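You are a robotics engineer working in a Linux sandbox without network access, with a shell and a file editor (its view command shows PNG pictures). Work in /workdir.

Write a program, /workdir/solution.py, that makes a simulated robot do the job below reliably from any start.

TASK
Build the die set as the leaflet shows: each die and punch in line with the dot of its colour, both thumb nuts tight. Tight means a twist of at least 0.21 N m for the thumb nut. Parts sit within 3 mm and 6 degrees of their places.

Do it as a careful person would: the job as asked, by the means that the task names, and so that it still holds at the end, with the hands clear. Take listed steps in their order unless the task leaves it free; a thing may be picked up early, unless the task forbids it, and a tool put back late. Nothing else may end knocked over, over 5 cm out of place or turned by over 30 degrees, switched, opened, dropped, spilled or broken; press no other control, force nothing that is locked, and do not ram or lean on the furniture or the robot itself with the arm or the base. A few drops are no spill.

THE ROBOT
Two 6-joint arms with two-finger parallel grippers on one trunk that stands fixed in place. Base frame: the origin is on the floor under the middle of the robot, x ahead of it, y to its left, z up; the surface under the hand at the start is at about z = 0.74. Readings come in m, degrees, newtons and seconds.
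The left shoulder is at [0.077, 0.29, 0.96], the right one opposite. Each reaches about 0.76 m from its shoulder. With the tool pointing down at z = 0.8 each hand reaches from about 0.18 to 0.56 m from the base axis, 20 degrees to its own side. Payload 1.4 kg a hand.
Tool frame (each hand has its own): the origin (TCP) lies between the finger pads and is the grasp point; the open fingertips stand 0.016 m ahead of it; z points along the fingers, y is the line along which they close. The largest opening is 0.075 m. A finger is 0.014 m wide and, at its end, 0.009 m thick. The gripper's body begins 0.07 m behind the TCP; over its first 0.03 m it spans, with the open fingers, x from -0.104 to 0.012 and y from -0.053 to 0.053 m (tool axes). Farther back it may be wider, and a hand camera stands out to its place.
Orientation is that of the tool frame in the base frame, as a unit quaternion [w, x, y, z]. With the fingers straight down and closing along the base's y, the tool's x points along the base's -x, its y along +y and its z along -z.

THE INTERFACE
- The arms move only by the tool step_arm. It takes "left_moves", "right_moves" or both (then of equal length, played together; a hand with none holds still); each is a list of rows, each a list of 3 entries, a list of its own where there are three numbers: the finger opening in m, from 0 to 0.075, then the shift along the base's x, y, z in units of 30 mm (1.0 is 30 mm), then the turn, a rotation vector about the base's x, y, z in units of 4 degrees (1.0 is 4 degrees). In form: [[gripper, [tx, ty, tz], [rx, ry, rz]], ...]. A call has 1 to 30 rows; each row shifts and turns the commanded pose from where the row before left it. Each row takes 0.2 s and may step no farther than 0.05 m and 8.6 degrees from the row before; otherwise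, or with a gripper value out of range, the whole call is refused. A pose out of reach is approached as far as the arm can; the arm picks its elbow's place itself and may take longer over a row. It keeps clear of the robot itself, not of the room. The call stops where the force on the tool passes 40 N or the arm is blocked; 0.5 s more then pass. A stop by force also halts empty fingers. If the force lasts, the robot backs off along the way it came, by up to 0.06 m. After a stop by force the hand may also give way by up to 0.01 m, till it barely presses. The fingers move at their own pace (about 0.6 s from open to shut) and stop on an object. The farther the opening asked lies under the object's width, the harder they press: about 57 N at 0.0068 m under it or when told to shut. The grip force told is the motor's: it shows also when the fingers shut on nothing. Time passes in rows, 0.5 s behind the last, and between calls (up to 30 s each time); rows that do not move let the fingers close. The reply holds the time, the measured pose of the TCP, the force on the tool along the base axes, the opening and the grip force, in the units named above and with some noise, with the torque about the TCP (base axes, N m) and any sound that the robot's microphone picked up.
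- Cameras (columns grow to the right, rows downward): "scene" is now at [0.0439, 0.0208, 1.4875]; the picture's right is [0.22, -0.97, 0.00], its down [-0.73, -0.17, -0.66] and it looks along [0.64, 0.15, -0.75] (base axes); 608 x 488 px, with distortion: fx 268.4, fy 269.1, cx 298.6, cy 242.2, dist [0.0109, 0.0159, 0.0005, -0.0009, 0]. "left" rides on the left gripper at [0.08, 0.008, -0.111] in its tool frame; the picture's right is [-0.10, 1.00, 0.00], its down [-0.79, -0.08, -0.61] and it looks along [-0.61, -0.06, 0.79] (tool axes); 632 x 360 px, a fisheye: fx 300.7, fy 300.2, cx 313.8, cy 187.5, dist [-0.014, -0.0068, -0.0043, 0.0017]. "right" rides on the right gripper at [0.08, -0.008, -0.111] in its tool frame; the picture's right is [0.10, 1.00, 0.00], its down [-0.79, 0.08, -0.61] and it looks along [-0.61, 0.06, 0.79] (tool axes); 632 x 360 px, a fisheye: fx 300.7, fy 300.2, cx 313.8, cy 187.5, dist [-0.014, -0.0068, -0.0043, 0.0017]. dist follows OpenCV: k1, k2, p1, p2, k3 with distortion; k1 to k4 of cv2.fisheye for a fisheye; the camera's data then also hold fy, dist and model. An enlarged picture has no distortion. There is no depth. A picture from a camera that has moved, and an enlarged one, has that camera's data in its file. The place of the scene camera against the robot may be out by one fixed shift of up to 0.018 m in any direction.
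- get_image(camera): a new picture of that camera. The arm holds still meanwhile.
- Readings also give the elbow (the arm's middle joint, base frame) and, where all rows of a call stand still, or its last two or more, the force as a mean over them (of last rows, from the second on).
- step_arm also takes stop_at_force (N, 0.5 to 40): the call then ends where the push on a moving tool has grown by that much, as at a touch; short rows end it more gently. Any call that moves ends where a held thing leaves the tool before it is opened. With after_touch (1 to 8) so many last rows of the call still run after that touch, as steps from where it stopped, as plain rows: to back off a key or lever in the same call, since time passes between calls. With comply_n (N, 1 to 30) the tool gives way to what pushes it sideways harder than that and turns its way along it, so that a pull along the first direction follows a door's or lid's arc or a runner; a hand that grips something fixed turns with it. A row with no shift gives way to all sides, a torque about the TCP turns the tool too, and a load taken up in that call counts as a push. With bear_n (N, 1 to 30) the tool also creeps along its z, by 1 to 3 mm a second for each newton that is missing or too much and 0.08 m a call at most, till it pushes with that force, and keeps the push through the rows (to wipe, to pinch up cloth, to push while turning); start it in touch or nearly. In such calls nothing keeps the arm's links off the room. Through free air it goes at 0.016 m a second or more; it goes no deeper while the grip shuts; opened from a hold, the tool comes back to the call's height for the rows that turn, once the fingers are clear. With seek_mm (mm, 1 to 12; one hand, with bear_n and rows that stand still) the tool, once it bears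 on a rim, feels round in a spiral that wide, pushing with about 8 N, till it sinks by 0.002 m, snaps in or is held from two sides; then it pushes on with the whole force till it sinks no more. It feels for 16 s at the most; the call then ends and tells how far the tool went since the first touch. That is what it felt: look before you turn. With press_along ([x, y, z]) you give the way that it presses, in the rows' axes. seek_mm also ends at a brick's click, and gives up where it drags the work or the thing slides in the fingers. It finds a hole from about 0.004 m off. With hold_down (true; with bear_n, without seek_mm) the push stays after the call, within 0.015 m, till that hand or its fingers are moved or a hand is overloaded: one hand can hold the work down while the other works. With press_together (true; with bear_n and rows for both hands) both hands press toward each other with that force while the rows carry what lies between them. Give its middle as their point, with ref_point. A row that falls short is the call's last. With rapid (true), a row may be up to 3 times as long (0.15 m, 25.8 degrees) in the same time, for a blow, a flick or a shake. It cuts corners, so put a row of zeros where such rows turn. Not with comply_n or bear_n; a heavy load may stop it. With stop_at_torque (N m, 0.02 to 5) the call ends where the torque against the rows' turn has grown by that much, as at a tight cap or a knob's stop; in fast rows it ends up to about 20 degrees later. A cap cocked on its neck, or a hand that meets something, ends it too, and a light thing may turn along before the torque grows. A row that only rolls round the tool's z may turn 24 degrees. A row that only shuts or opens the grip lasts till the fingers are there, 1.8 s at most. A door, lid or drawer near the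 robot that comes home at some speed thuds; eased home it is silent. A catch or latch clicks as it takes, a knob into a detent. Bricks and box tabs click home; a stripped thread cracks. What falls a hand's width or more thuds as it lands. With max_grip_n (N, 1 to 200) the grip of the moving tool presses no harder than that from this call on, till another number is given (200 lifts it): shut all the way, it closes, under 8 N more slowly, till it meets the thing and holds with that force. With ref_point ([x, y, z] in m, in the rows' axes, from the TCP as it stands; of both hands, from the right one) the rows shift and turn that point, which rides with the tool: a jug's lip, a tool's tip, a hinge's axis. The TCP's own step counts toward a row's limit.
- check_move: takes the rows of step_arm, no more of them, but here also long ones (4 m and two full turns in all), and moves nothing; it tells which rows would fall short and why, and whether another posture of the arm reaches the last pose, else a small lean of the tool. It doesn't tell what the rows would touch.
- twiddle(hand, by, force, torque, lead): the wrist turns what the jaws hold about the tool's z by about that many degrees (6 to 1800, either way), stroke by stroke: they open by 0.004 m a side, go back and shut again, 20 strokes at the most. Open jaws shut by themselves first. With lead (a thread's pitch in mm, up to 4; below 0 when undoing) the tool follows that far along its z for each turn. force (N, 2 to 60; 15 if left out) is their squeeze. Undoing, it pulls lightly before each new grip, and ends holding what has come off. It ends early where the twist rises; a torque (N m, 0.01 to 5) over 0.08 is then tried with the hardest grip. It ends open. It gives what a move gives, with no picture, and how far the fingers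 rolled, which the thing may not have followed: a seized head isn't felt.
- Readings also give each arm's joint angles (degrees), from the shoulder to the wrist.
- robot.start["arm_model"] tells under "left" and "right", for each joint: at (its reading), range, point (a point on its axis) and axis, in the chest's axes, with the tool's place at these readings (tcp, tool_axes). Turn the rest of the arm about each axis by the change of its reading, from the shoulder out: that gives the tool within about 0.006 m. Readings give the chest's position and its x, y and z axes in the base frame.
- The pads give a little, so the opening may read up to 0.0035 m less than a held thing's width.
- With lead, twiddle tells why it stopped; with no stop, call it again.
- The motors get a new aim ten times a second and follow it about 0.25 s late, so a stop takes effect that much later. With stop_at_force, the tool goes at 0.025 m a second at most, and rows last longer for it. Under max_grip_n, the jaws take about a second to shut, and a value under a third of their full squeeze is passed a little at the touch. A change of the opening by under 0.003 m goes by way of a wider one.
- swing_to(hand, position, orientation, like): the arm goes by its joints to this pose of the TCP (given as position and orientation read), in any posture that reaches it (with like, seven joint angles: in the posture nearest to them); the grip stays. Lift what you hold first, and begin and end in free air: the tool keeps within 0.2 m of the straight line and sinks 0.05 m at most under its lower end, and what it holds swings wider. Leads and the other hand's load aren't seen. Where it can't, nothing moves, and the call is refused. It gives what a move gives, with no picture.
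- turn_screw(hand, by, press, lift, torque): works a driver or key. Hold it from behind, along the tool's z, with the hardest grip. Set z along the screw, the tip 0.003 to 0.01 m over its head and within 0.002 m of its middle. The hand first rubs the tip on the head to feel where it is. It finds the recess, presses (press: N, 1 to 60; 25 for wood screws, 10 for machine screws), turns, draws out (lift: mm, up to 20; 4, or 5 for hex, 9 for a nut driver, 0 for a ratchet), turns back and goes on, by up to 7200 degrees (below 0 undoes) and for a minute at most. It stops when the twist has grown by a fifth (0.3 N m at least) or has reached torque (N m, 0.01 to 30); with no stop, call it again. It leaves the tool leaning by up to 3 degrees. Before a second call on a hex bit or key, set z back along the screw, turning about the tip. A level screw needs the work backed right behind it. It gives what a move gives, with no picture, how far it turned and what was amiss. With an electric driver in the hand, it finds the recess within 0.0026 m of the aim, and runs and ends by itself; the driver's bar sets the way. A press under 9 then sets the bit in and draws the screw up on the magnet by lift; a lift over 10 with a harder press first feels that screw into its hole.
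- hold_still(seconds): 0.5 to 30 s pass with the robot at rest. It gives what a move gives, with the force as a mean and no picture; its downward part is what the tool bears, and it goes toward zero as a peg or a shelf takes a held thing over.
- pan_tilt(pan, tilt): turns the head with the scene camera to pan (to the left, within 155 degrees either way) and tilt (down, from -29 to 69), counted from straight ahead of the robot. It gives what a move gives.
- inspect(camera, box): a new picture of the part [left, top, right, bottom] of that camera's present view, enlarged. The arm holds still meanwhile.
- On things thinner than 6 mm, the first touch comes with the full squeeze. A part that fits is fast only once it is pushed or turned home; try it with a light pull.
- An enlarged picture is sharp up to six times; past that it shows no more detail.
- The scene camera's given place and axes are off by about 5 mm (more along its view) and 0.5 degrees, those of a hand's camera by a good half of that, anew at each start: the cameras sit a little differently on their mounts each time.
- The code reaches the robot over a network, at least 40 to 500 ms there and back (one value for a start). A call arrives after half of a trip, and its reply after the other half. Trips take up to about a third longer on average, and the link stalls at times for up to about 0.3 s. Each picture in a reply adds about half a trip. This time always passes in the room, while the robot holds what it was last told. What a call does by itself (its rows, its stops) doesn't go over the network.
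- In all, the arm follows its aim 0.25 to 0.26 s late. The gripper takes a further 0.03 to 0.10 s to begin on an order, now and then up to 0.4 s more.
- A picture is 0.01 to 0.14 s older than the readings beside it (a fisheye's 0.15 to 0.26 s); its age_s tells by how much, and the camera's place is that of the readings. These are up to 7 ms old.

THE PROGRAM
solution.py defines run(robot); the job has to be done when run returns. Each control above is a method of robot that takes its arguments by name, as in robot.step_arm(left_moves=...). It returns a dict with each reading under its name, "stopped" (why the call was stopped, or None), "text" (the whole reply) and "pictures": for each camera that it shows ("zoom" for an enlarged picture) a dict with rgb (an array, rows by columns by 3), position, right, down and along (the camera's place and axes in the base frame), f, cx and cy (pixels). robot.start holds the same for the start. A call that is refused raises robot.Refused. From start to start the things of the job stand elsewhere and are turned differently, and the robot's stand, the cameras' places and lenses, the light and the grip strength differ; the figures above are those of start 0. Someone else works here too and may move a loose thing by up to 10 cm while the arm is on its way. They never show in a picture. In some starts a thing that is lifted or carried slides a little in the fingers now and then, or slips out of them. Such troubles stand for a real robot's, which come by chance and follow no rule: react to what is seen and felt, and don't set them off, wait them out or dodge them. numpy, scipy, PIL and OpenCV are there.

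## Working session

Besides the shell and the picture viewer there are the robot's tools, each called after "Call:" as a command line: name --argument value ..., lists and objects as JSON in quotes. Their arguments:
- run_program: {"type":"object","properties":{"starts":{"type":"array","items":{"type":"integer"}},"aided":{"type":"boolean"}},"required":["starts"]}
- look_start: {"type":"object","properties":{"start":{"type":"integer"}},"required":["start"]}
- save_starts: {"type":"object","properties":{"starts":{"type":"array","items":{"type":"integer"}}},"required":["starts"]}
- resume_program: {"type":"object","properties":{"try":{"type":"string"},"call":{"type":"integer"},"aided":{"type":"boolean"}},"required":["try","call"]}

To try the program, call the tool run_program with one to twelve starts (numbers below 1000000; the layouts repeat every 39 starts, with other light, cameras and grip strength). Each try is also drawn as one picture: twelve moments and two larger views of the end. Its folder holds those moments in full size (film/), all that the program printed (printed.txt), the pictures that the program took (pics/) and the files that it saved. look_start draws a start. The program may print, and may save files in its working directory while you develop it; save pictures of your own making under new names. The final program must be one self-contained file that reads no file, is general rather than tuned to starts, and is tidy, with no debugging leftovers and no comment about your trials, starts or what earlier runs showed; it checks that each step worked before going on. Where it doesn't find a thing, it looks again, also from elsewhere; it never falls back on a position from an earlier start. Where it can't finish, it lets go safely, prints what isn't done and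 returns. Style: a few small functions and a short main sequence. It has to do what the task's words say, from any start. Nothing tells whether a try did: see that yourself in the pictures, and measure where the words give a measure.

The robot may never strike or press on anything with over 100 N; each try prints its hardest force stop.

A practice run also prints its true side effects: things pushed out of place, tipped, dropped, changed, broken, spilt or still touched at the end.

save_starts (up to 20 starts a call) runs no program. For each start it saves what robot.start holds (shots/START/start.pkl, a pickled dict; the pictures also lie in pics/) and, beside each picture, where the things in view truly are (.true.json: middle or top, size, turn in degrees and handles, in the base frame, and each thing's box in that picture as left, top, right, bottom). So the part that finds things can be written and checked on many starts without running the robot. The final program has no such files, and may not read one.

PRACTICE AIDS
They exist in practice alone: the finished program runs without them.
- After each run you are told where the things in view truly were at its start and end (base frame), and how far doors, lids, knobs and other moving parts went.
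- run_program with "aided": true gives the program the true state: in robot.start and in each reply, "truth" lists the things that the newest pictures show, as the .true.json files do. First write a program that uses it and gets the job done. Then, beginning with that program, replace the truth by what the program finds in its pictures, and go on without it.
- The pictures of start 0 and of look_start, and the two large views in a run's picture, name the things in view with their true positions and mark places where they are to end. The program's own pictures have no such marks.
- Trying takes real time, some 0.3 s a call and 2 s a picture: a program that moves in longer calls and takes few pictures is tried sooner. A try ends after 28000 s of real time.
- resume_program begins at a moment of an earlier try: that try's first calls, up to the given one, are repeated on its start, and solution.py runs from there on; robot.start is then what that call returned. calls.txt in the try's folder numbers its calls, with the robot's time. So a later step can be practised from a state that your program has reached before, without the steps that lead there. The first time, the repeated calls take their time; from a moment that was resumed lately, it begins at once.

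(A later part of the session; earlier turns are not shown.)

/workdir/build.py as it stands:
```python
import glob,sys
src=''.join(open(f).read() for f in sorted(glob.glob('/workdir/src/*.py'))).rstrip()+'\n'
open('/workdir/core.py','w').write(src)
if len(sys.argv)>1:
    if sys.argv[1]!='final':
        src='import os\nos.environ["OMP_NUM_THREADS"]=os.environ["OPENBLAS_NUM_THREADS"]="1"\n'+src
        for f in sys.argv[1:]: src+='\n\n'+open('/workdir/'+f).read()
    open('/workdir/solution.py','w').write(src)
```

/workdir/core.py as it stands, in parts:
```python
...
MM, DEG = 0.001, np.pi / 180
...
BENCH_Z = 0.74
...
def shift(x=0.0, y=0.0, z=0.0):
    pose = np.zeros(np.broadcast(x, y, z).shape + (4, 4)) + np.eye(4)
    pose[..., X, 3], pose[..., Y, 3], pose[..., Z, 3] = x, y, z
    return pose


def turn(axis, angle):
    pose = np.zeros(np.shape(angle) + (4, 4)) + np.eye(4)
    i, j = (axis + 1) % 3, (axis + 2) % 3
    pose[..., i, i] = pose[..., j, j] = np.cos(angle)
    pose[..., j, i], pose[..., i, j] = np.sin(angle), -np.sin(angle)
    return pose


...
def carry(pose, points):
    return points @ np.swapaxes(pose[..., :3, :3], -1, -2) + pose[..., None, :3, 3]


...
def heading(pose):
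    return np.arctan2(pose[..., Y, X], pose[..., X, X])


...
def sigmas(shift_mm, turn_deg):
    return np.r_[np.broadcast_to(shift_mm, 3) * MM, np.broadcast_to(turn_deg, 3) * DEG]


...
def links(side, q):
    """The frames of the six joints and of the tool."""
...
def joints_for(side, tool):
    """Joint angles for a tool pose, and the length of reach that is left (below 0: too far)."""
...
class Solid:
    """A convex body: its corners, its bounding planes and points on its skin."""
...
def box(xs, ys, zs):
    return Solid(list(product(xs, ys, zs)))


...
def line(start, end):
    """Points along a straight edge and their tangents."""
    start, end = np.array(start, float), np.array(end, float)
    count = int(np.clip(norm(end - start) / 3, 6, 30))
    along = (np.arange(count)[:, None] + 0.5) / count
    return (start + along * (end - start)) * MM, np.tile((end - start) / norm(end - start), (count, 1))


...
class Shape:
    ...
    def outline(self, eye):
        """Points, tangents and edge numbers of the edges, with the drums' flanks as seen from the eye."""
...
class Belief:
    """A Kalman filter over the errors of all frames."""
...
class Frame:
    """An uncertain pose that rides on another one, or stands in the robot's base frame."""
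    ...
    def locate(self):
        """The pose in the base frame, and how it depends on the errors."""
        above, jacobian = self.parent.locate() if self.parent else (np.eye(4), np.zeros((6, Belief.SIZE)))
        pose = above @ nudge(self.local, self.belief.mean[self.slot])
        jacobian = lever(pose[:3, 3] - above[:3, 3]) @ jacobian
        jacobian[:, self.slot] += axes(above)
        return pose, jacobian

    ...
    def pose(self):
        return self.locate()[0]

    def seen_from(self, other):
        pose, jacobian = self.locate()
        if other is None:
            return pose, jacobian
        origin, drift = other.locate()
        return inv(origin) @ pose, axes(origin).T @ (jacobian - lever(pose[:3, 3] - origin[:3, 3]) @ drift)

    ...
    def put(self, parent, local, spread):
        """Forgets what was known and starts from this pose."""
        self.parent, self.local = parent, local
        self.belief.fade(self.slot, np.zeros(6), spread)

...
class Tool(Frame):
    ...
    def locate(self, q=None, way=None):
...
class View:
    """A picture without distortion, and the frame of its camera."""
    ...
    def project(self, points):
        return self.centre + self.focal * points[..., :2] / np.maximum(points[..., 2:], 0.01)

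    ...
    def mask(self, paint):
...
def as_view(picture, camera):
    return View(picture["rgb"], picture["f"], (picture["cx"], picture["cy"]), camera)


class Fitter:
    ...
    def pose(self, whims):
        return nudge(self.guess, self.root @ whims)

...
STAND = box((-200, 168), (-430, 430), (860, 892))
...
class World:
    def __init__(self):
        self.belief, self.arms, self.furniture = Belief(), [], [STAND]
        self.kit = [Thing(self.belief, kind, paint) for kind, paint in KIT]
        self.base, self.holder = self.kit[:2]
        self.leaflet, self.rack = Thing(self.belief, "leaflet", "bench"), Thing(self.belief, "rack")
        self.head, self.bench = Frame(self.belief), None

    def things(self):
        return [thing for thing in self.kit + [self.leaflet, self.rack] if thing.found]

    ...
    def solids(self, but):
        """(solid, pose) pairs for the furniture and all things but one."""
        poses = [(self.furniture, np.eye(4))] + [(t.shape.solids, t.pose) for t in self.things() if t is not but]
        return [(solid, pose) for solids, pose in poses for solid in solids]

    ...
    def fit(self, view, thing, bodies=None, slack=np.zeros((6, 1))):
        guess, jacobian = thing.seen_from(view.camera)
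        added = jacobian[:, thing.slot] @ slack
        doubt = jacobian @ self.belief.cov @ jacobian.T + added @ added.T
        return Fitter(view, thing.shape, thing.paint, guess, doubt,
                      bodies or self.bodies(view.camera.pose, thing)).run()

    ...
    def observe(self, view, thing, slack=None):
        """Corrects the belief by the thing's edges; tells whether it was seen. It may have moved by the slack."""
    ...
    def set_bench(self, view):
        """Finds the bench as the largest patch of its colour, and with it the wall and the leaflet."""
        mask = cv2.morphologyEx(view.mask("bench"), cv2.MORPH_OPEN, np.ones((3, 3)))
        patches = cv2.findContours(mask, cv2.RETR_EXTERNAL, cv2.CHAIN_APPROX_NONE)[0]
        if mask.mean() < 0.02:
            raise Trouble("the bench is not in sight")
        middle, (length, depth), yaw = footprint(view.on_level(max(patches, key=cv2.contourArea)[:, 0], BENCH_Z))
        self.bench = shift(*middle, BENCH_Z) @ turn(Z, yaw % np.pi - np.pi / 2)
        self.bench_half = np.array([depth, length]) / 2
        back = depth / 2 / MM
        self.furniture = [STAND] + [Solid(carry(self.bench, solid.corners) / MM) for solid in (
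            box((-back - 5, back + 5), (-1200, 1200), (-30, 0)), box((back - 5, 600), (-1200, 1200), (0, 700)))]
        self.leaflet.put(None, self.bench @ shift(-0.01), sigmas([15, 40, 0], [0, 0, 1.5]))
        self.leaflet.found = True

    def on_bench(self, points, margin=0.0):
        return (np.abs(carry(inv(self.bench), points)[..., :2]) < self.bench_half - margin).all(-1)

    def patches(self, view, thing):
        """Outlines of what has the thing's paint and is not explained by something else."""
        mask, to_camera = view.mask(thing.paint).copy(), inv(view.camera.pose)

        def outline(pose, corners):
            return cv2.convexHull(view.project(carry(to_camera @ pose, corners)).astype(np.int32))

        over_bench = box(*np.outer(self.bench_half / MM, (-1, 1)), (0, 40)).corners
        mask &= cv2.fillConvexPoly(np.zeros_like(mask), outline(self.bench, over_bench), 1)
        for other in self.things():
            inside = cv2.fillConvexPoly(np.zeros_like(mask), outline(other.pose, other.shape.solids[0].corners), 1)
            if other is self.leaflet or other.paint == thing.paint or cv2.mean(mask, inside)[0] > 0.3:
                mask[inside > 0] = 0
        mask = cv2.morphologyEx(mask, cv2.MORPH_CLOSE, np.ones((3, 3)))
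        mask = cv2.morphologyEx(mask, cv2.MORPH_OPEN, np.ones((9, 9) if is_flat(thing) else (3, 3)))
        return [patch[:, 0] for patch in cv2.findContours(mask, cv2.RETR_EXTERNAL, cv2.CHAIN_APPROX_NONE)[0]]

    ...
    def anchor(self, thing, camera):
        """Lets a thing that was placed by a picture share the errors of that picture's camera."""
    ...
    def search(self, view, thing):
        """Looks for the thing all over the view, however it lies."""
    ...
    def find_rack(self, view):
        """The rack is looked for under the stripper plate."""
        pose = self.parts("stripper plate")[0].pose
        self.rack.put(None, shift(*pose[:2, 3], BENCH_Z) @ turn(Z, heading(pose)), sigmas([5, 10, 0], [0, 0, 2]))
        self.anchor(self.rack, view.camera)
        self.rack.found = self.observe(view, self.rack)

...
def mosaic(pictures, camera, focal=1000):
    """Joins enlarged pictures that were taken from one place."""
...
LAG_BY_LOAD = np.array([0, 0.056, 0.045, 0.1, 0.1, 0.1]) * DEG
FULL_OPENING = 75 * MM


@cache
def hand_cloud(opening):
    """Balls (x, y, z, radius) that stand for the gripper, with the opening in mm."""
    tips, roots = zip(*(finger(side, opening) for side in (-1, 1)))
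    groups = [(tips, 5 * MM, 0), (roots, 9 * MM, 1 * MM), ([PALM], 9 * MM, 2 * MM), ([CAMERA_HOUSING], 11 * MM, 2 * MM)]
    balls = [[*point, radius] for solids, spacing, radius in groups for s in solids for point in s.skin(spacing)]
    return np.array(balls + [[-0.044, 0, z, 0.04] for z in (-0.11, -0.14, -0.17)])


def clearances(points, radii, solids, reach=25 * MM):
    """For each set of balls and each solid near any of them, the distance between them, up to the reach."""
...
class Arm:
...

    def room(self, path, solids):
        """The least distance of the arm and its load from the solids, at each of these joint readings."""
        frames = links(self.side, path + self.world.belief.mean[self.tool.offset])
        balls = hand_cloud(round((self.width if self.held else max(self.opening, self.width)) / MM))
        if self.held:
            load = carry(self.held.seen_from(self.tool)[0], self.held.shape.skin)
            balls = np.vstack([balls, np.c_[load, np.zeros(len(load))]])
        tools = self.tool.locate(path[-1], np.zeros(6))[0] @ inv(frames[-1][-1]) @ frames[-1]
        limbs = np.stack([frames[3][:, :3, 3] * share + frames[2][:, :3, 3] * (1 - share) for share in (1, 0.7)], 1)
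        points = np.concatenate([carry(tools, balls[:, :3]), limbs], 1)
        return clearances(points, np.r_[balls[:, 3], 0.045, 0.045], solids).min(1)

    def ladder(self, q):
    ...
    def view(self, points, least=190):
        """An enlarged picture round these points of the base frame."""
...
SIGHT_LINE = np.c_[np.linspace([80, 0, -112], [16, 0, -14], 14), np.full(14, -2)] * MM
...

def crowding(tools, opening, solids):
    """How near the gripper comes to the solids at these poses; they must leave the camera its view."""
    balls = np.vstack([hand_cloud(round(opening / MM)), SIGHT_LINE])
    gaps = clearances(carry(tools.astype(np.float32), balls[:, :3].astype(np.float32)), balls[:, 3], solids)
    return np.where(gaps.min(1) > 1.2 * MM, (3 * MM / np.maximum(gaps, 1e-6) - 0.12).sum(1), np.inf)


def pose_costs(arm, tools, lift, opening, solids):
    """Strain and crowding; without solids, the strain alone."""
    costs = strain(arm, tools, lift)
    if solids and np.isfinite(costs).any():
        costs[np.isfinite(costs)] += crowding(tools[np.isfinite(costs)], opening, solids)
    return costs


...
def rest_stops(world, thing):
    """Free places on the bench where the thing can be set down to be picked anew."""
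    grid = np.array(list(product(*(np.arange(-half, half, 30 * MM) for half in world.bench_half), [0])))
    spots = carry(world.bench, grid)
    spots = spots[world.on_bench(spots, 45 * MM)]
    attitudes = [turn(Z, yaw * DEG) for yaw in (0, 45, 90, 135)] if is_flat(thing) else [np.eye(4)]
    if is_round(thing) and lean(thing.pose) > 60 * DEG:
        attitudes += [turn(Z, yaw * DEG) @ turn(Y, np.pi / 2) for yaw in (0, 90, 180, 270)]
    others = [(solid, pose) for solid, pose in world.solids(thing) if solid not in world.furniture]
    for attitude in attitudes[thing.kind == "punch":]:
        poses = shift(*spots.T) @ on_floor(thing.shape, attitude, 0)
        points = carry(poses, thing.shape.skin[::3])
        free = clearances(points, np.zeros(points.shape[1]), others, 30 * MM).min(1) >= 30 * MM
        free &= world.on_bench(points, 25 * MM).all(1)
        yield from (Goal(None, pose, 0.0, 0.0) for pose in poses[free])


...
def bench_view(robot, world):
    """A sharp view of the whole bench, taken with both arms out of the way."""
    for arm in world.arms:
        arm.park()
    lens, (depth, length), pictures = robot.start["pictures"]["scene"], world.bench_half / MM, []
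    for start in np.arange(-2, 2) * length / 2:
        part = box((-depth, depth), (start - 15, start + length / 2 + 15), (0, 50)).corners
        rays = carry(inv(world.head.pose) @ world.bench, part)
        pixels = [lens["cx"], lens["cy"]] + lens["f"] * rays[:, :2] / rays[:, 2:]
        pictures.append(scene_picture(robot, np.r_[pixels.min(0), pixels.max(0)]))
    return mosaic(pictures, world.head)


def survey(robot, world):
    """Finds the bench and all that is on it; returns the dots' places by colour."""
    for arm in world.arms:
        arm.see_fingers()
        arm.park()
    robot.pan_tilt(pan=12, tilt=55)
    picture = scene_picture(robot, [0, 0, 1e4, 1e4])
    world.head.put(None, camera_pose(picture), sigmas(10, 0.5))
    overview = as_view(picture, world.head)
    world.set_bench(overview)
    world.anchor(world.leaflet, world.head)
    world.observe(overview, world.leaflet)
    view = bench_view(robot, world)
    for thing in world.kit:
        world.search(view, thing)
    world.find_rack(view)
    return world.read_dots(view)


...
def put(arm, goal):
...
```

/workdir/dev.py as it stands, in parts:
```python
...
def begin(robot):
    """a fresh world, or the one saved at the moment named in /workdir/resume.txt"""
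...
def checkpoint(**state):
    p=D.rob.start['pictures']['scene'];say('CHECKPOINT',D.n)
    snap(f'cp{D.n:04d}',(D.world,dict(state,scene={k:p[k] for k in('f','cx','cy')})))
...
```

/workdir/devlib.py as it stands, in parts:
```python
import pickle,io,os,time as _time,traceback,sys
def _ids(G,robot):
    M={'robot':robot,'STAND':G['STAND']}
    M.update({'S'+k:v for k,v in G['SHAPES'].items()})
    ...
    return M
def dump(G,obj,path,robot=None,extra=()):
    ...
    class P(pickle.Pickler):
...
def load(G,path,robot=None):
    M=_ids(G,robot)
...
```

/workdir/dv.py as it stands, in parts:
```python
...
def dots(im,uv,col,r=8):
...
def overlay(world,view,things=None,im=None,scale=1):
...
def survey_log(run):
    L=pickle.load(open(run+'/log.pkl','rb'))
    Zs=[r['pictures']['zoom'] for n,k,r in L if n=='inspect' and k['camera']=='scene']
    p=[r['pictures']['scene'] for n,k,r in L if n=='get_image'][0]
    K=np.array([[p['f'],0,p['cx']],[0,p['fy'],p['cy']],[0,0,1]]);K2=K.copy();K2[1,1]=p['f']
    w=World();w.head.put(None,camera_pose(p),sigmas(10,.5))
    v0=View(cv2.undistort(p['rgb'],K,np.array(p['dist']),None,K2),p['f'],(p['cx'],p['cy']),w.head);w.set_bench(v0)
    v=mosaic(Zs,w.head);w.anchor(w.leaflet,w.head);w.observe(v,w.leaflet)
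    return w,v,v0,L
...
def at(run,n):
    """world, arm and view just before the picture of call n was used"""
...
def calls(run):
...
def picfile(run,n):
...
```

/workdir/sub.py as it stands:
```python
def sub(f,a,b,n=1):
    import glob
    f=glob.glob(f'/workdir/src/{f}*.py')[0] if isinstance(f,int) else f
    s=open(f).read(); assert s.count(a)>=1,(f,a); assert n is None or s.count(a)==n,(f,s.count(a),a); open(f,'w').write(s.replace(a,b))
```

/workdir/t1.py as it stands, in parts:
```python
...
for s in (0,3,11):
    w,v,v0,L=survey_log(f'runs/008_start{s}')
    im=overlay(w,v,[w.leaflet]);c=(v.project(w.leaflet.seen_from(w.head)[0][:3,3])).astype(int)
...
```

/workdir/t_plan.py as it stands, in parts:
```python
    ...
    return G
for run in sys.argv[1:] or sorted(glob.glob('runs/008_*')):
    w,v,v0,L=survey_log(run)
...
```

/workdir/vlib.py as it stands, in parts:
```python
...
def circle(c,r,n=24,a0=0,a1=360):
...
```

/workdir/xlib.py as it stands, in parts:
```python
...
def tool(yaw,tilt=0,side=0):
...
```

Call:
resume_program --try "016_start3" --call 27 --aided true

```text
start 3: the program ran to its end; ended at 63 s after 7 calls; force stops 0; side effects: none; picture: runs/019_start3/film.png
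truly, at the start (base frame, m): die set base middle [0.319, 0.273, 0.804], turned -65.0 degrees; green die middle [0.279, -0.067, 0.752], turned 142.0 degrees; green punch middle [0.39, -0.103, 0.777], turned -100.0 degrees; red die middle [0.353, -0.056, 0.798], turned -100.0 degrees; red punch middle [0.376, -0.182, 0.777], turned -100.0 degrees; yellow die middle [0.333, -0.174, 0.798], turned -100.0 degrees; yellow punch middle [0.396, -0.064, 0.777], turned -100.0 degrees; blue die middle [0.262, -0.213, 0.752], turned -152.0 degrees; blue punch middle [0.383, -0.142, 0.777], turned -100.0 degrees; black stripper plate middle [0.367, 0.618, 0.756], turned -96.0 degrees; silver punch plate middle [0.442, 0.611, 0.757], turned -96.0 degrees; orange top plate middle [0.258, 0.529, 0.752], turned 119.0 degrees; bronze spacer middle [0.275, -0.015, 0.748], turned 86.0 degrees; purple spring middle [0.284, 0.057, 0.756], turned -159.0 degrees; bronze spacer middle [0.258, -0.112, 0.748], turned 165.0 degrees; purple spring middle [0.344, 0.082, 0.756], turned 30.0 degrees
truly, at the end (base frame, m): die set base middle [0.319, 0.273, 0.804], turned -65.0 degrees; green die middle [0.279, -0.067, 0.752], turned 142.0 degrees; green punch middle [0.39, -0.103, 0.777], turned -100.0 degrees; red die middle [0.353, -0.056, 0.798], turned -100.0 degrees; red punch middle [0.376, -0.182, 0.777], turned -100.0 degrees; yellow die middle [0.333, -0.174, 0.798], turned -100.0 degrees; yellow punch middle [0.396, -0.064, 0.777], turned -100.0 degrees; blue die middle [0.262, -0.213, 0.752], turned -152.0 degrees; blue punch middle [0.383, -0.142, 0.777], turned -100.0 degrees; black stripper plate middle [0.367, 0.618, 0.756], turned -96.0 degrees; silver punch plate middle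 [0.442, 0.611, 0.757], turned -96.0 degrees; orange top plate middle [0.258, 0.529, 0.752], turned 119.0 degrees; bronze spacer middle [0.275, -0.015, 0.748], turned 86.0 degrees; purple spring middle [0.284, 0.057, 0.756], turned -159.0 degrees; bronze spacer middle [0.258, -0.112, 0.748], turned 165.0 degrees; purple spring middle [0.344, 0.082, 0.756], turned 30.0 degrees
cpu 1
```

```bash
cd /workdir && python3 - <<'E'
import sys;sys.path.insert(0,'/workdir')
from dv import *
ims=[]
for n in [c[0] for c in calls('019') if c[1]=='inspect']:
    w,arm,v=at('019',n);im=overlay(w,v);b=w.bench_half[0]*1000
    def dr(P,c): dots(im,v.project(carry(inv(v.camera.pose)@w.bench,P)),c,16)
    for z in (0,100,200,300): dr(line((b,-900,z),(b,900,z))[0],(0,0,255));dr(line((b,-700,z),(b,-300,z))[0],(0,0,255))
    dr(line((b-100,-700,260),(b-100,-100,260))[0],(255,0,0))
    P=np.vstack([line((-2,-211,3),(-2,211,3))[0]]+[line((-2,y,3),(154,y,259))[0] for y in(-211,211)])
    dots(im,v.project(carry(w.leaflet.seen_from(v.camera)[0],P)),(0,255,255),16)
    print(n,v.camera.pose[:3,3]);ims.append(cv2.resize(im[::-1,::-1],(500,500),interpolation=cv2.INTER_AREA))
cv2.imwrite('tmp/a.png',np.hstack(ims))
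E
```

```text
30 [ 0.255 -0.26   0.903]
32 [ 0.27  -0.258  1.205]
34 [ 0.344 -0.372  0.908]
```

View /workdir/tmp/a.png

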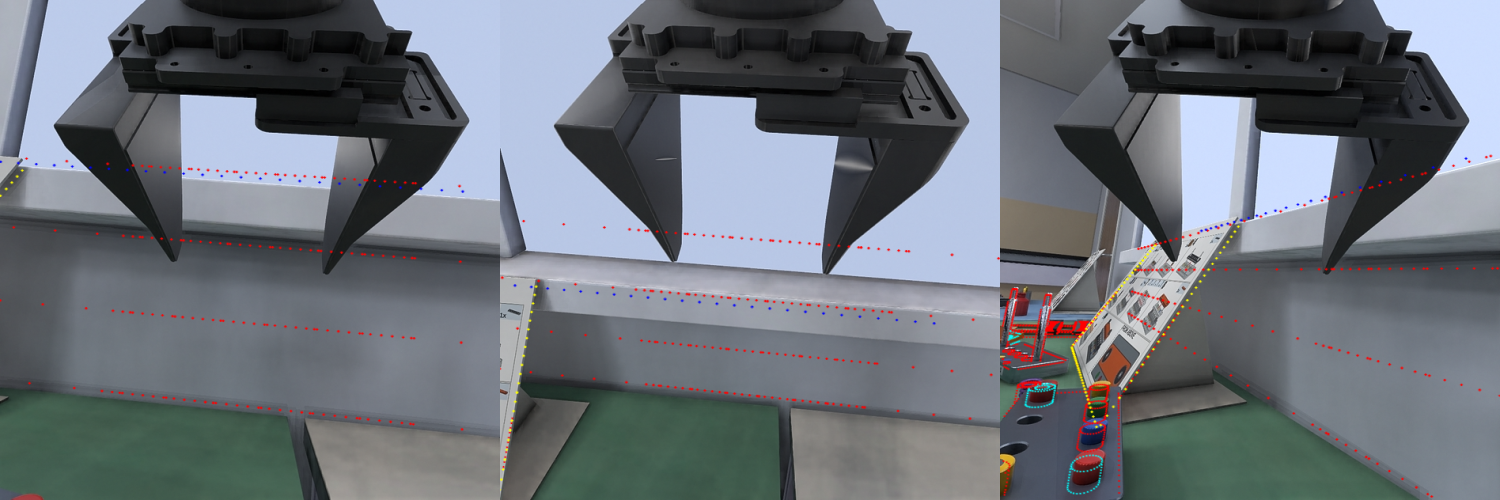

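```bash
cd /workdir
python3 - <<'E'
from sub import sub
sub(50,'''        self.belief, self.arms, self.furniture = Belief(), [], [STAND]
''','''        self.belief, self.arms = Belief(), []
''')
sub(50,'''        self.head, self.bench = Frame(self.belief), None
''','''        self.head, self.bench = Frame(self.belief), Frame(self.belief)
        self.bench_half, self.furniture = None, []
''')
sub(50,'''        poses = [(self.furniture, np.eye(4))] + [(t.shape.solids, t.pose) for t in self.things() if t is not but]
''','''        poses = [([STAND], np.eye(4)), (self.furniture, self.bench.pose)]
        poses += [(thing.shape.solids, thing.pose) for thing in self.things() if thing is not but]
''')
sub(50,'''with it the wall and the leaflet."""''','''with it wall, window sill and leaflet."""''')
sub(50,'''        self.bench = shift(*middle, BENCH_Z) @ turn(Z, yaw % np.pi - np.pi / 2)
        self.bench_half = np.array([depth, length]) / 2
        back = depth / 2 / MM
        self.furniture = [STAND] + [Solid(carry(self.bench, solid.corners) / MM) for solid in (
            box((-back - 5, back + 5), (-1200, 1200), (-30, 0)), box((back - 5, 600), (-1200, 1200), (0, 700)))]
        self.leaflet.put(None, self.bench @ shift(-0.01), sigmas([15, 40, 0], [0, 0, 1.5]))
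        self.leaflet.found = True
''','''        self.bench.put(None, shift(*middle, BENCH_Z) @ turn(Z, yaw % np.pi - np.pi / 2), np.zeros(6))
        self.leaflet.put(None, self.bench.pose @ shift(-15 * MM), sigmas([15, 40, 0], [0, 0, 1.5]))
        self.bench_half, self.leaflet.found, back = np.array([depth, length]) / 2, True, depth / 2 / MM
        self.furniture = [box(xs, (-1200, 1200), zs) for xs, zs in (
            ((-back - 5, 600), (-30, 0)), ((back - 10, 600), (0, 700)), ((back - 95, 600), (200, 260)))]
        for frame in (self.bench, self.leaflet):
            self.anchor(frame, view.camera)
        self.observe(view, self.leaflet)
''')
sub(50,'carry(inv(self.bench), points)','carry(inv(self.bench.pose), points)')
sub(50,'outline(self.bench, over_bench)','outline(self.bench.pose, over_bench)')
sub(70,'spots = carry(world.bench, grid)','spots = carry(world.bench.pose, grid)')
sub(70,'if solid not in world.furniture]','if solid not in [STAND, *world.furniture]]')
sub(80,'@ world.bench, part','@ world.bench.pose, part')
sub(80,'''    overview = as_view(picture, world.head)
    world.set_bench(overview)
    world.anchor(world.leaflet, world.head)
    world.observe(overview, world.leaflet)
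''','''    world.set_bench(as_view(picture, world.head))
''')
sub(60,'''FULL_OPENING = 75 * MM
''','''FULL_OPENING = 75 * MM
WRIST_BALLS = np.array([[0, 0, -60, 40], [0, 0, 0, 45], [-35, 0, 35, 38], [-62, 0, 74, 42]]) * MM
''')
sub(60,'''    def room(self, path, solids):
        """The least distance of the arm and its load from the solids, at each of these joint readings."""
        frames = links(self.side, path + self.world.belief.mean[self.tool.offset])
''','''    def gaps(self, tools, balls, solids):
        """The distances of the solids from the wrist and from these balls of the tool, at each of its poses."""
        wrists = links(self.side, joints_for(self.side, tools)[0])[3].astype(np.float32)
        points = [carry(poses.astype(np.float32), cloud[:, :3].astype(np.float32))
                  for poses, cloud in ((tools, balls), (wrists, WRIST_BALLS))]
        return clearances(np.concatenate(points, 1), np.r_[balls[:, 3], WRIST_BALLS[:, 3]], solids)

    def room(self, path, solids):
        """The least distance of the arm and its load from the solids, at each of these joint readings."""
        tools = links(self.side, path + self.world.belief.mean[self.tool.offset])[-1]
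''')
sub(60,'''        tools = self.tool.locate(path[-1], np.zeros(6))[0] @ inv(frames[-1][-1]) @ frames[-1]
        limbs = np.stack([frames[3][:, :3, 3] * share + frames[2][:, :3, 3] * (1 - share) for share in (1, 0.7)], 1)
        points = np.concatenate([carry(tools, balls[:, :3]), limbs], 1)
        return clearances(points, np.r_[balls[:, 3], 0.045, 0.045], solids).min(1)
''','''        return self.gaps(self.tool.locate(path[-1], np.zeros(6))[0] @ inv(tools[-1]) @ tools, balls, solids).min(1)
''')
sub(60,'[[0, 0, -60, 40], [0, 0, 0, 45],','[[0, 0, 0, 45],')
sub(60,'[3].astype(np.float32)\n','[3]\n')
sub(70,'''def crowding(tools, opening, solids):''','''def crowding(arm, tools, opening, solids):''')
sub(70,'''    balls = np.vstack([hand_cloud(round(opening / MM)), SIGHT_LINE])
    gaps = clearances(carry(tools.astype(np.float32), balls[:, :3].astype(np.float32)), balls[:, 3], solids)
''','''    gaps = arm.gaps(tools, np.vstack([hand_cloud(round(opening / MM)), SIGHT_LINE]), solids)
''')
sub(70,'crowding(tools[np','crowding(arm, tools[np')
sub('dv.py',"v=mosaic(Zs,w.head);w.anchor(w.leaflet,w.head);w.observe(v,w.leaflet)","v=mosaic(Zs,w.head)")
E
python3 build.py; python3 - <<'E'
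import sys;sys.path.insert(0,'/workdir')
from dv import *
import json
w0,arm,v=at('019',30)
f=picfile('016',6);J=json.load(open(f[:-4]+'.json'));im=cv2.imread(f)
w=World();w.head.put(None,w0.head.pose,np.zeros(6))
w.set_bench(View(im[...,::-1].copy(),J['f'],(J['cx'],J['cy']),w.head));print(w.bench.pose,w.bench_half,w0.leaflet.pose[:3,3],heading(w0.leaflet.pose)/DEG)
for run in sorted(glob.glob('runs/008_*')):
    w,v,v0,L=survey_log(run);P=inv(w.bench.pose)@w.leaflet.pose
    print(run,w.bench.pose[:2,3],round(heading(w.bench.pose)/DEG,1),w.bench_half,P[:2,3],round(heading(P)/DEG,1),round(w.bench_half[0]-P[0,3],3))
E
```

```text
[[ 1.    -0.013  0.     0.408]
 [ 0.013  1.     0.     0.258]
 [ 0.     0.     1.     0.74 ]
 [ 0.     0.     0.     1.   ]] [0.219 0.565] [0.405 0.219 0.74 ] 1.2411982048664234
runs/008_start0 [0.572 0.223] -0.0 [0.227 0.587] [-0.02  -0.029] 4.1 0.247
runs/008_start10 [0.466 0.147] 0.1 [0.224 0.575] [-0.001  0.014] 0.0 0.225
runs/008_start11 [0.5   0.095] -0.4 [0.218 0.567] [0.001 0.01 ] 0.0 0.217
runs/008_start12 [0.573 0.156] -0.6 [0.221 0.572] [0.    0.007] 0.1 0.221
runs/008_start13 [0.554 0.101] -0.5 [0.22  0.568] [0.001 0.011] -0.1 0.219
runs/008_start16 [0.547 0.251] 0.2 [0.223 0.572] [0.004 0.008] -1.6 0.219
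runs/008_start18 [0.476 0.206] 0.1 [0.22  0.566] [-0.001  0.011] -0.1 0.221
runs/008_start2 [0.522 0.093] 0.4 [0.22  0.568] [0.001 0.012] -0.0 0.22
runs/008_start3 [0.417 0.237] 0.0 [0.222 0.571] [-0.001 -0.035] 0.3 0.224
runs/008_start5 [0.511 0.214] 0.9 [0.222 0.575] [0.    0.011] -0.1 0.222
runs/008_start7 [0.458 0.247] 0.5 [0.222 0.569] [-0.    0.01] -0.0 0.222
runs/008_start9 [0.456 0.096] 0.3 [0.22  0.569] [0.    0.011] -0.2 0.22
```

```bash
cd /workdir && python3 - <<'E'
from sub import sub
sub(50,'''        self.leaflet.put(None, self.bench.pose @ shift(-15 * MM), sigmas([15, 40, 0], [0, 0, 1.5]))
        self.bench_half, self.leaflet.found, back = np.array([depth, length]) / 2, True, depth / 2 / MM
        self.furniture = [box(xs, (-1200, 1200), zs) for xs, zs in (
            ((-back - 5, 600), (-30, 0)), ((back - 10, 600), (0, 700)), ((back - 95, 600), (200, 260)))]
        for frame in (self.bench, self.leaflet):
            self.anchor(frame, view.camera)
''','''        self.anchor(self.bench, view.camera)
        self.leaflet.put(self.bench, np.eye(4), sigmas([4, 30, 0], [0, 0, 0.6]))
        self.bench_half, self.leaflet.found, back = np.array([depth, length]) / 2, True, depth / 2 / MM
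        self.furniture = [box(xs, (-1200, 1200), zs) for xs, zs in (
            ((-back, 600), (-30, 0)), ((back - 5, 600), (0, 700)), ((back - 70, 600), (200, 260)))]
''')
E
python3 build.py; python3 - <<'E'
import sys;sys.path.insert(0,'/workdir')
from dv import *
for run in sorted(glob.glob('runs/008_*')):
    w,v,v0,L=survey_log(run);P=inv(w.bench.pose)@w.leaflet.pose
    print(run,P[:2,3],round(heading(P)/DEG,1),round(w.fit(v0,w.leaflet).score,2),round(w.fit(v,w.leaflet).score,2),end=' | ')
E
export OMP_NUM_THREADS=1; (python3 t_plan.py runs/008_start{0,2,3,5,7,9} > tmp/p1.txt &  python3 t_plan.py runs/008_start1{0,1,2,3,6,8} > tmp/p2.txt; wait); cat tmp/p1.txt tmp/p2.txt
```

```text
runs/008_start0 [-0.003 -0.046] 0.4 0.44 0.29 | runs/008_start10 [-0.001  0.014] 0.0 1.0 0.96 | runs/008_start11 [0.001 0.01 ] 0.0 1.0 0.96 | runs/008_start12 [0.    0.007] 0.1 1.0 0.93 | runs/008_start13 [0.001 0.011] -0.0 1.0 0.96 | runs/008_start16 [0.004 0.008] -1.2 0.98 0.95 | runs/008_start18 [-0.001  0.011] -0.1 1.0 0.97 | runs/008_start2 [0.    0.012] -0.0 1.0 0.96 | runs/008_start3 [-0.001 -0.035] 0.2 1.0 0.96 | runs/008_start5 [0.    0.011] -0.0 1.0 0.96 | runs/008_start7 [-0.    0.01] -0.0 0.98 0.91 | runs/008_start9 [0.    0.011] -0.1 1.0 0.93 | _start0 91s gredie:r0c42 r0c42 r0c42 | reddie:r0c44 r0c42 r0c42 | yeldie:r10c43 r0c42 r0c42 | bludie:r42c46 l0c42 l0c42 | brospa:r28c45 r0c43 r0c43 | brospa:FAIL | blastr:FAIL | purspr:r20c43 r0c42 r0c42 | purspr:r10c42 r0c42 r0c42 | silpun:l-30/r0/s-4c46 l0/r0/s-1c46 l0/r0/s1c46 | grepun:FAIL | redpun:FAIL | yelpun:FAIL | blupun:FAIL | oratop:l0/r0/s-1c44 l0/r0/s1c45 l0/r0/s1c45 | blanut:l0c42 l0c42 l0c42 | blanut:r0c43 r0c42 r0c42
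_start2 25s gredie:r35c8 l-10c4 | reddie:r10c10 l-20c7h7 | yeldie:r10c12 l28c9h7 | bludie:r0c9 l-10c7h7 | brospa:l0c3h30 | brospa:l0c3h30 | blastr:l0/r0/s-1c3h20 | purspr:l28c5 | purspr:l20c3 | silpun:l0/r0/s1c2 | grepun:r35c10 | redpun:r42c12 | yelpun:r42c12 | blupun:r48c15 | oratop:l0/r0/s-1c2 | blanut:l0c1 | blanut:FAIL
_start3 20s gredie:l-10c4 | reddie:l-20c8h7 | yeldie:l28c10h7 | bludie:r0c10 l-10c7h7 | brospa:l10c4h30 | brospa:l0c3h30 | blastr:l0/r0/s-1c3h20 | purspr:l0c1 | purspr:l0c1 | silpun:l0/r0/s-16c3 | grepun:l-10c6 | redpun:l35c10 | yelpun:l-10c5 | blupun:l28c8 | oratop:FAIL | blanut:l42c11 | blanut:l0c1
_start5 14s gredie:FAIL | reddie:l-20c8h7 | yeldie:r10c13 l-30c10h5 | bludie:l-10c7h7 | brospa:r35c10 l0c3h30 | brospa:r42c11 | blastr:l0/r0/s1c3h20 | purspr:l-10c3 | purspr:r42c9 | silpun:FAIL | grepun:l35c9 | redpun:l48c13 | yelpun:l28c7 | blupun:l35c12 | oratop:l0/r0/s-1c1 | blanut:l0c2 | blanut:r42c8
_start7 20s gredie:r0c6 l-10c4 | reddie:l-20c8h7 | yeldie:l-30c11h5 | bludie:r0c9 l-10c7h7 | brospa:l0c3h30 | brospa:r48c10 l0c3h30 | blastr:l0/r0/s-1c4h20 | purspr:l48c10 | purspr:l0c2 | silpun:l0/r0/s1c2 | grepun:l0c5 | redpun:l28c7 | yelpun:l0c4 | blupun:l-10c6 | oratop:l0/r9/s-1c6 | blanut:l0c2 | blanut:l20c3
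_start9 17s gredie:r-10c5 | reddie:r28c10h7 | yeldie:r0c12 l28c9h7 | bludie:r-10c7h7 | brospa:l0c3h30 | brospa:r0c4h30 | blastr:l0/r0/s-1c4h20 | purspr:r54c8 l0c1 | purspr:r0c2 | silpun:FAIL | grepun:r-10c6 | redpun:r-10c6 | yelpun:r10c6 | blupun:r10c6 | oratop:l0/r0/s-1c3 | blanut:FAIL | blanut:r0c2
_start10 13s gredie:l48c12 | reddie:l-20c9h7 | yeldie:r28c10h7 | bludie:l-10c8h7 | brospa:l0c4h30 | brospa:r20c8h30 | blastr:l0/r0/s1c3h20 | purspr:r-10c3 | purspr:l0c2 | silpun:l0/r-9/s-1c7 | grepun:r-10c6 | redpun:r-10c6 | yelpun:r0c7 | blupun:r-10c7 | oratop:FAIL | blanut:r-30c6 | blanut:l0c2
_start11 18s gredie:l-10c4 | reddie:r10c10 l-20c7h7 | yeldie:r10c12 l28c9h7 | bludie:r0c9 l-10c7h7 | brospa:l20c5h30 | brospa:r28c6h15 | blastr:l0/r0/s-1c3h20 | purspr:FAIL | purspr:r28c5 | silpun:l0/r0/s1c2 | grepun:r42c12 | redpun:r35c11h3 | yelpun:r35c11h3 | blupun:r42c13h1 | oratop:l0/r0/s-1c2 | blanut:FAIL | blanut:l0c2
_start12 17s gredie:FAIL | reddie:l28c10h7 | yeldie:r20c13 l28c9h7 | bludie:r48c14 l-10c7h7 | brospa:l0c4h30 | brospa:l42c9h15 | blastr:l0/r0/s1c3h20 | purspr:r35c5 l0c2 | purspr:r48c9 | silpun:FAIL | grepun:l28c8 | redpun:l42c11 | yelpun:l-10c6 | blupun:l35c10 | oratop:l0/r0/s-68c11 | blanut:l10c2 | blanut:r48c9
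_start13 27s gredie:r10c7 l-10c5 | reddie:r20c12 l28c9h7 | yeldie:r10c13 l28c9h7 | bludie:r10c9 l-10c7h7 | brospa:l0c4h30 | brospa:l0c3h30 | blastr:l0/r0/s-1c3h20 | purspr:r42c7 | purspr:r10c4 l0c2 | silpun:l0/r9/s1c5 | grepun:r48c17h3 | redpun:r42c16h4 | yelpun:r48c15h3 | blupun:r54c18h1 | oratop:l0/r0/s-14c3 | blanut:l-10c2 | blanut:r28c9 l0c2
_start16 44s gredie:l-10c4 | reddie:l-20c9h7 | yeldie:r10c44 r0c42 l0c42 | bludie:r0c10 l-10c7h7 | brospa:l42c10h15 | brospa:l0c3h30 | blastr:l20/r-9/s-3c9 | purspr:r28c5 l0c2 | purspr:l35c7 | silpun:FAIL | grepun:l-10c6 | redpun:l28c8 | yelpun:l0c5 | blupun:l20c7 | oratop:l20/r0/s25c6 | blanut:l0c2 | blanut:l-20c4
_start18 24s gredie:r48c9 l-10c4 | reddie:l-20c8h7 | yeldie:l-30c13h7 | bludie:r10c9 l-10c7h7 | brospa:l0c3h30 | brospa:l0c3h30 | blastr:l0/r0/s1c3h20 | purspr:l0c1 | purspr:l28c4 | silpun:FAIL | grepun:l28c8 | redpun:l42c11 | yelpun:l-20c7 | blupun:l35c10 | oratop:l0/r0/s14c3 | blanut:r-30c6 l0c1 | blanut:l0c2
```

```bash
cd /workdir && python3 - <<'E'
import sys;sys.path.insert(0,'/workdir')
from dv import *
ims=[]
for s in (0,5,9,10,11,12):
    w,v,v0,L=survey_log(f'runs/008_start{s}')
    for t in w.kit: w.search(v,t)
    w.find_rack(v)
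    # top view
    S=750;W,H=900,400
    H0=np.array([[0,-1,0],[-1,0,0.]])
    gy,gx=np.meshgrid(np.arange(W),np.arange(H));c=w.bench.pose[:2,3]
    P=np.stack([c[0]+(H/2-gx)/S,c[1]+(W/2-gy)/S,0*gx+.75],-1).reshape(-1,3)
    uv=v.project(carry(inv(w.head.pose),P)).reshape(H,W,2).astype(np.float32)
    im=cv2.remap(v.rgb[...,::-1].copy(),uv,None,cv2.INTER_LINEAR)
    def px(p): return np.c_[W/2-(p[:,1]-c[1])*S,H/2-(p[:,0]-c[0])*S]
    for t in w.things():
        for so in t.shape.solids[:2]: cv2.polylines(im,[cv2.convexHull(px(carry(t.pose,so.corners)).astype(np.int32))],True,(0,255,255),1)
    for sd in (1,-1):
        for r in (.51,.64): cv2.circle(im,tuple(px(np.array([[.06,.3*sd]]))[0].astype(int)),int(r*S),(255,255,255),1)
    cv2.putText(im,str(s),(5,25),0,.8,(255,255,255),2);ims.append(cv2.resize(im,None,fx=.8,fy=.8,interpolation=cv2.INTER_AREA))
cv2.imwrite('tmp/a.png',np.vstack([np.hstack(ims[i:i+2]) for i in(0,2,4)]))
E
```

```text
(no output)
```

View /workdir/tmp/a.png

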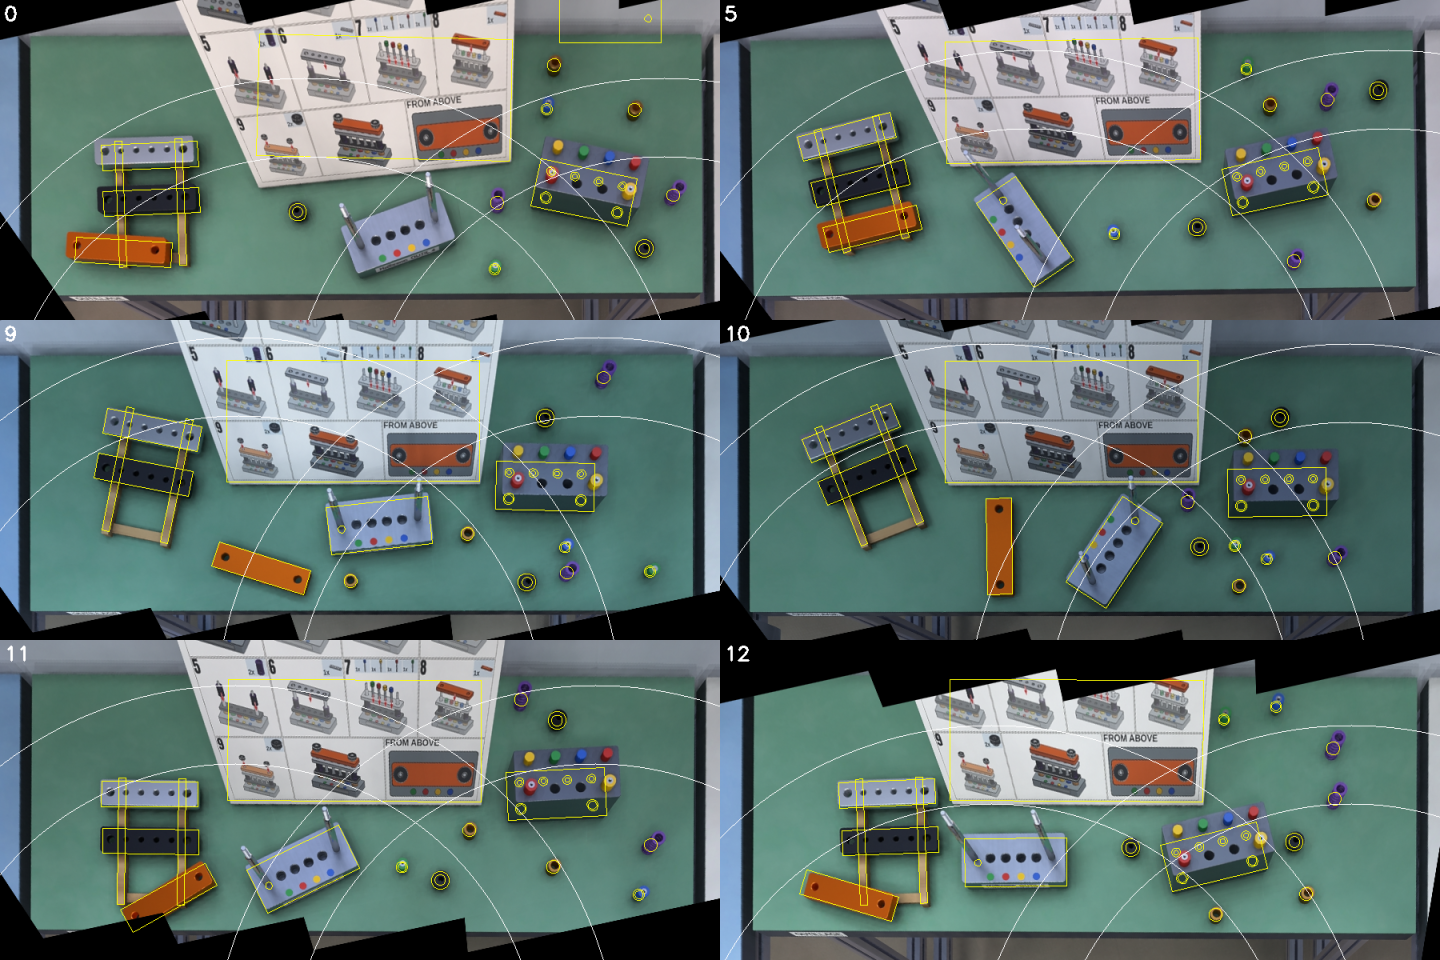

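```bash
cd /workdir && python3 - <<'E'
import json,glob,numpy as np
for s in range(20):
    f=sorted(glob.glob(f'shots/{s}/pics/*.true.json'));T={}
    for g in f:
        A=json.load(open(g));A=A if isinstance(A,list) else A.get('things',A)
        for a in A: T[a['name']+str(a['centre'])]=a
    o=[]
    for a in T.values():
        c=np.array(a['centre']);rl,rr=[np.hypot(c[0]-.06,c[1]-y) for y in(.3,-.3)];n=a['name'].split()
        if 'base' in n: b=f"base {c[:2]} yaw {a['yaw']:.0f} r {rl:.2f}/{rr:.2f}"
        elif 'plate' in n:
            al=(a['yaw']-np.degrees(np.arctan2(c[1]-.3,c[0]-.06))+90)%180-90
            if rl>.5: o.append(f"{n[0][:3]}P {rl:.3f}/{al:.0f}")
        elif min(rl,rr)>.58: o.append(f"{n[0][:3]}{n[1][:3]} {min(rl,rr):.3f}")
    print(s,b,'|',', '.join(o))
E
```

```text
0 base [0.438 0.145] yaw -70 r 0.41/0.58 | bludie 0.620, blaP 0.506/62, silP 0.574/66, brospa 0.687, brospa 0.589
1 base [0.311 0.404] yaw 89 r 0.27/0.75 | 
2 base [0.396 0.217] yaw 40 r 0.35/0.62 | 
3 base [0.319 0.273] yaw -65 r 0.26/0.63 | 
4 base [0.371 0.28 ] yaw -109 r 0.31/0.66 | blaP 0.502/76, silP 0.576/78
5 base [0.396 0.294] yaw -146 r 0.34/0.68 | gredie 0.641, silP 0.568/73
6 base [0.294 0.325] yaw 69 r 0.24/0.67 | 
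7 base [0.359 0.298] yaw -131 r 0.30/0.67 | silP 0.518/63, brospa 0.612
8 base [0.289 0.235] yaw 52 r 0.24/0.58 | 
9 base [0.388 0.068] yaw -84 r 0.40/0.49 | silP 0.502/62
10 base [0.345 0.091] yaw 146 r 0.35/0.48 | silP 0.531/86
11 base [0.398 0.196] yaw -64 r 0.35/0.60 | purspr 0.637
12 base [0.46  0.262] yaw -89 r 0.40/0.69 | gredie 0.675, bludie 0.674, silP 0.536/73, purspr 0.593
13 base [0.491 0.184] yaw 97 r 0.45/0.65 | silP 0.522/87
14 base [0.372 0.227] yaw -87 r 0.32/0.61 | silP 0.528/76
15 base [0.343 0.152] yaw -92 r 0.32/0.53 | 
16 base [0.461 0.288] yaw -91 r 0.40/0.71 | blaP 0.572/62, silP 0.641/65, oraP 0.528/44, purspr 0.584
17 base [0.413 0.101] yaw -91 r 0.41/0.53 | thunut 0.610
18 base [0.342 0.286] yaw -109 r 0.28/0.65 | silP 0.555/89
19 base [0.386 0.076] yaw -86 r 0.40/0.50 | silP 0.512/60
```

```bash
cd /workdir && python3 - <<'E'
from sub import sub
sub(50,'sigmas([4, 30, 0], [0, 0, 0.6])','sigmas([12, 30, 0], [0, 0, 2.5])')
E
python3 build.py; cat > x11.py <<'E'
@guarded
def run(robot):
    rob,w,st=begin(robot)
    try: dots=survey(rob,w)
    except Trouble as e: print(e);dots=None
    pickle.dump(robot.start.get('truth'),open('truth.pkl','wb'))
    checkpoint(dots=dots,i=0);print([str(t) for t in w.kit if not t.found])
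E
python3 - <<'E'
import sys;sys.path.insert(0,'/workdir')
from dv import *
for run in ['runs/008_start0','runs/008_start16','runs/008_start3']:
    w,v,v0,L=survey_log(run);P=inv(w.bench.pose)@w.leaflet.pose
    print(run,P[:2,3],round(heading(P)/DEG,1),round(w.fit(v0,w.leaflet).score,2),round(w.fit(v,w.leaflet).score,2))
    t=w.base;ps=w.patches(v,t);print([int(cv2.contourArea(p)) for p in ps])
    if run[-2:]=='t0':
        im=v.rgb[...,::-1].copy();im[v.mask('silver')>0]//=2;cv2.drawContours(im,[p[:,None] for p in ps],-1,(0,0,255),1);cv2.imwrite('tmp/a.png',overlay(w,v,im=im))
    print(w.search(v,t).score,t.pose[:3,3])
E
```

```text
runs/008_start0 [ 0. -0.] 0.0 0.38 0.93
[16029, 27307, 5993, 20364, 3919, 8122]
0.6371894635568403 [0.825 0.631 0.74 ]
runs/008_start16 [0.004 0.008] -1.6 0.98 0.96
[259, 731, 261, 126, 15727, 14379, 122, 64, 12853, 4799, 2730, 20455]
0.8479354866432358 [0.452 0.289 0.74 ]
runs/008_start3 [-0.001 -0.035] 0.3 1.0 0.95
[139, 64, 161, 824, 80, 3126, 250, 21559, 19666, 192, 6878, 22224, 31054]
0.8912085338130409 [0.327 0.266 0.74 ]
```

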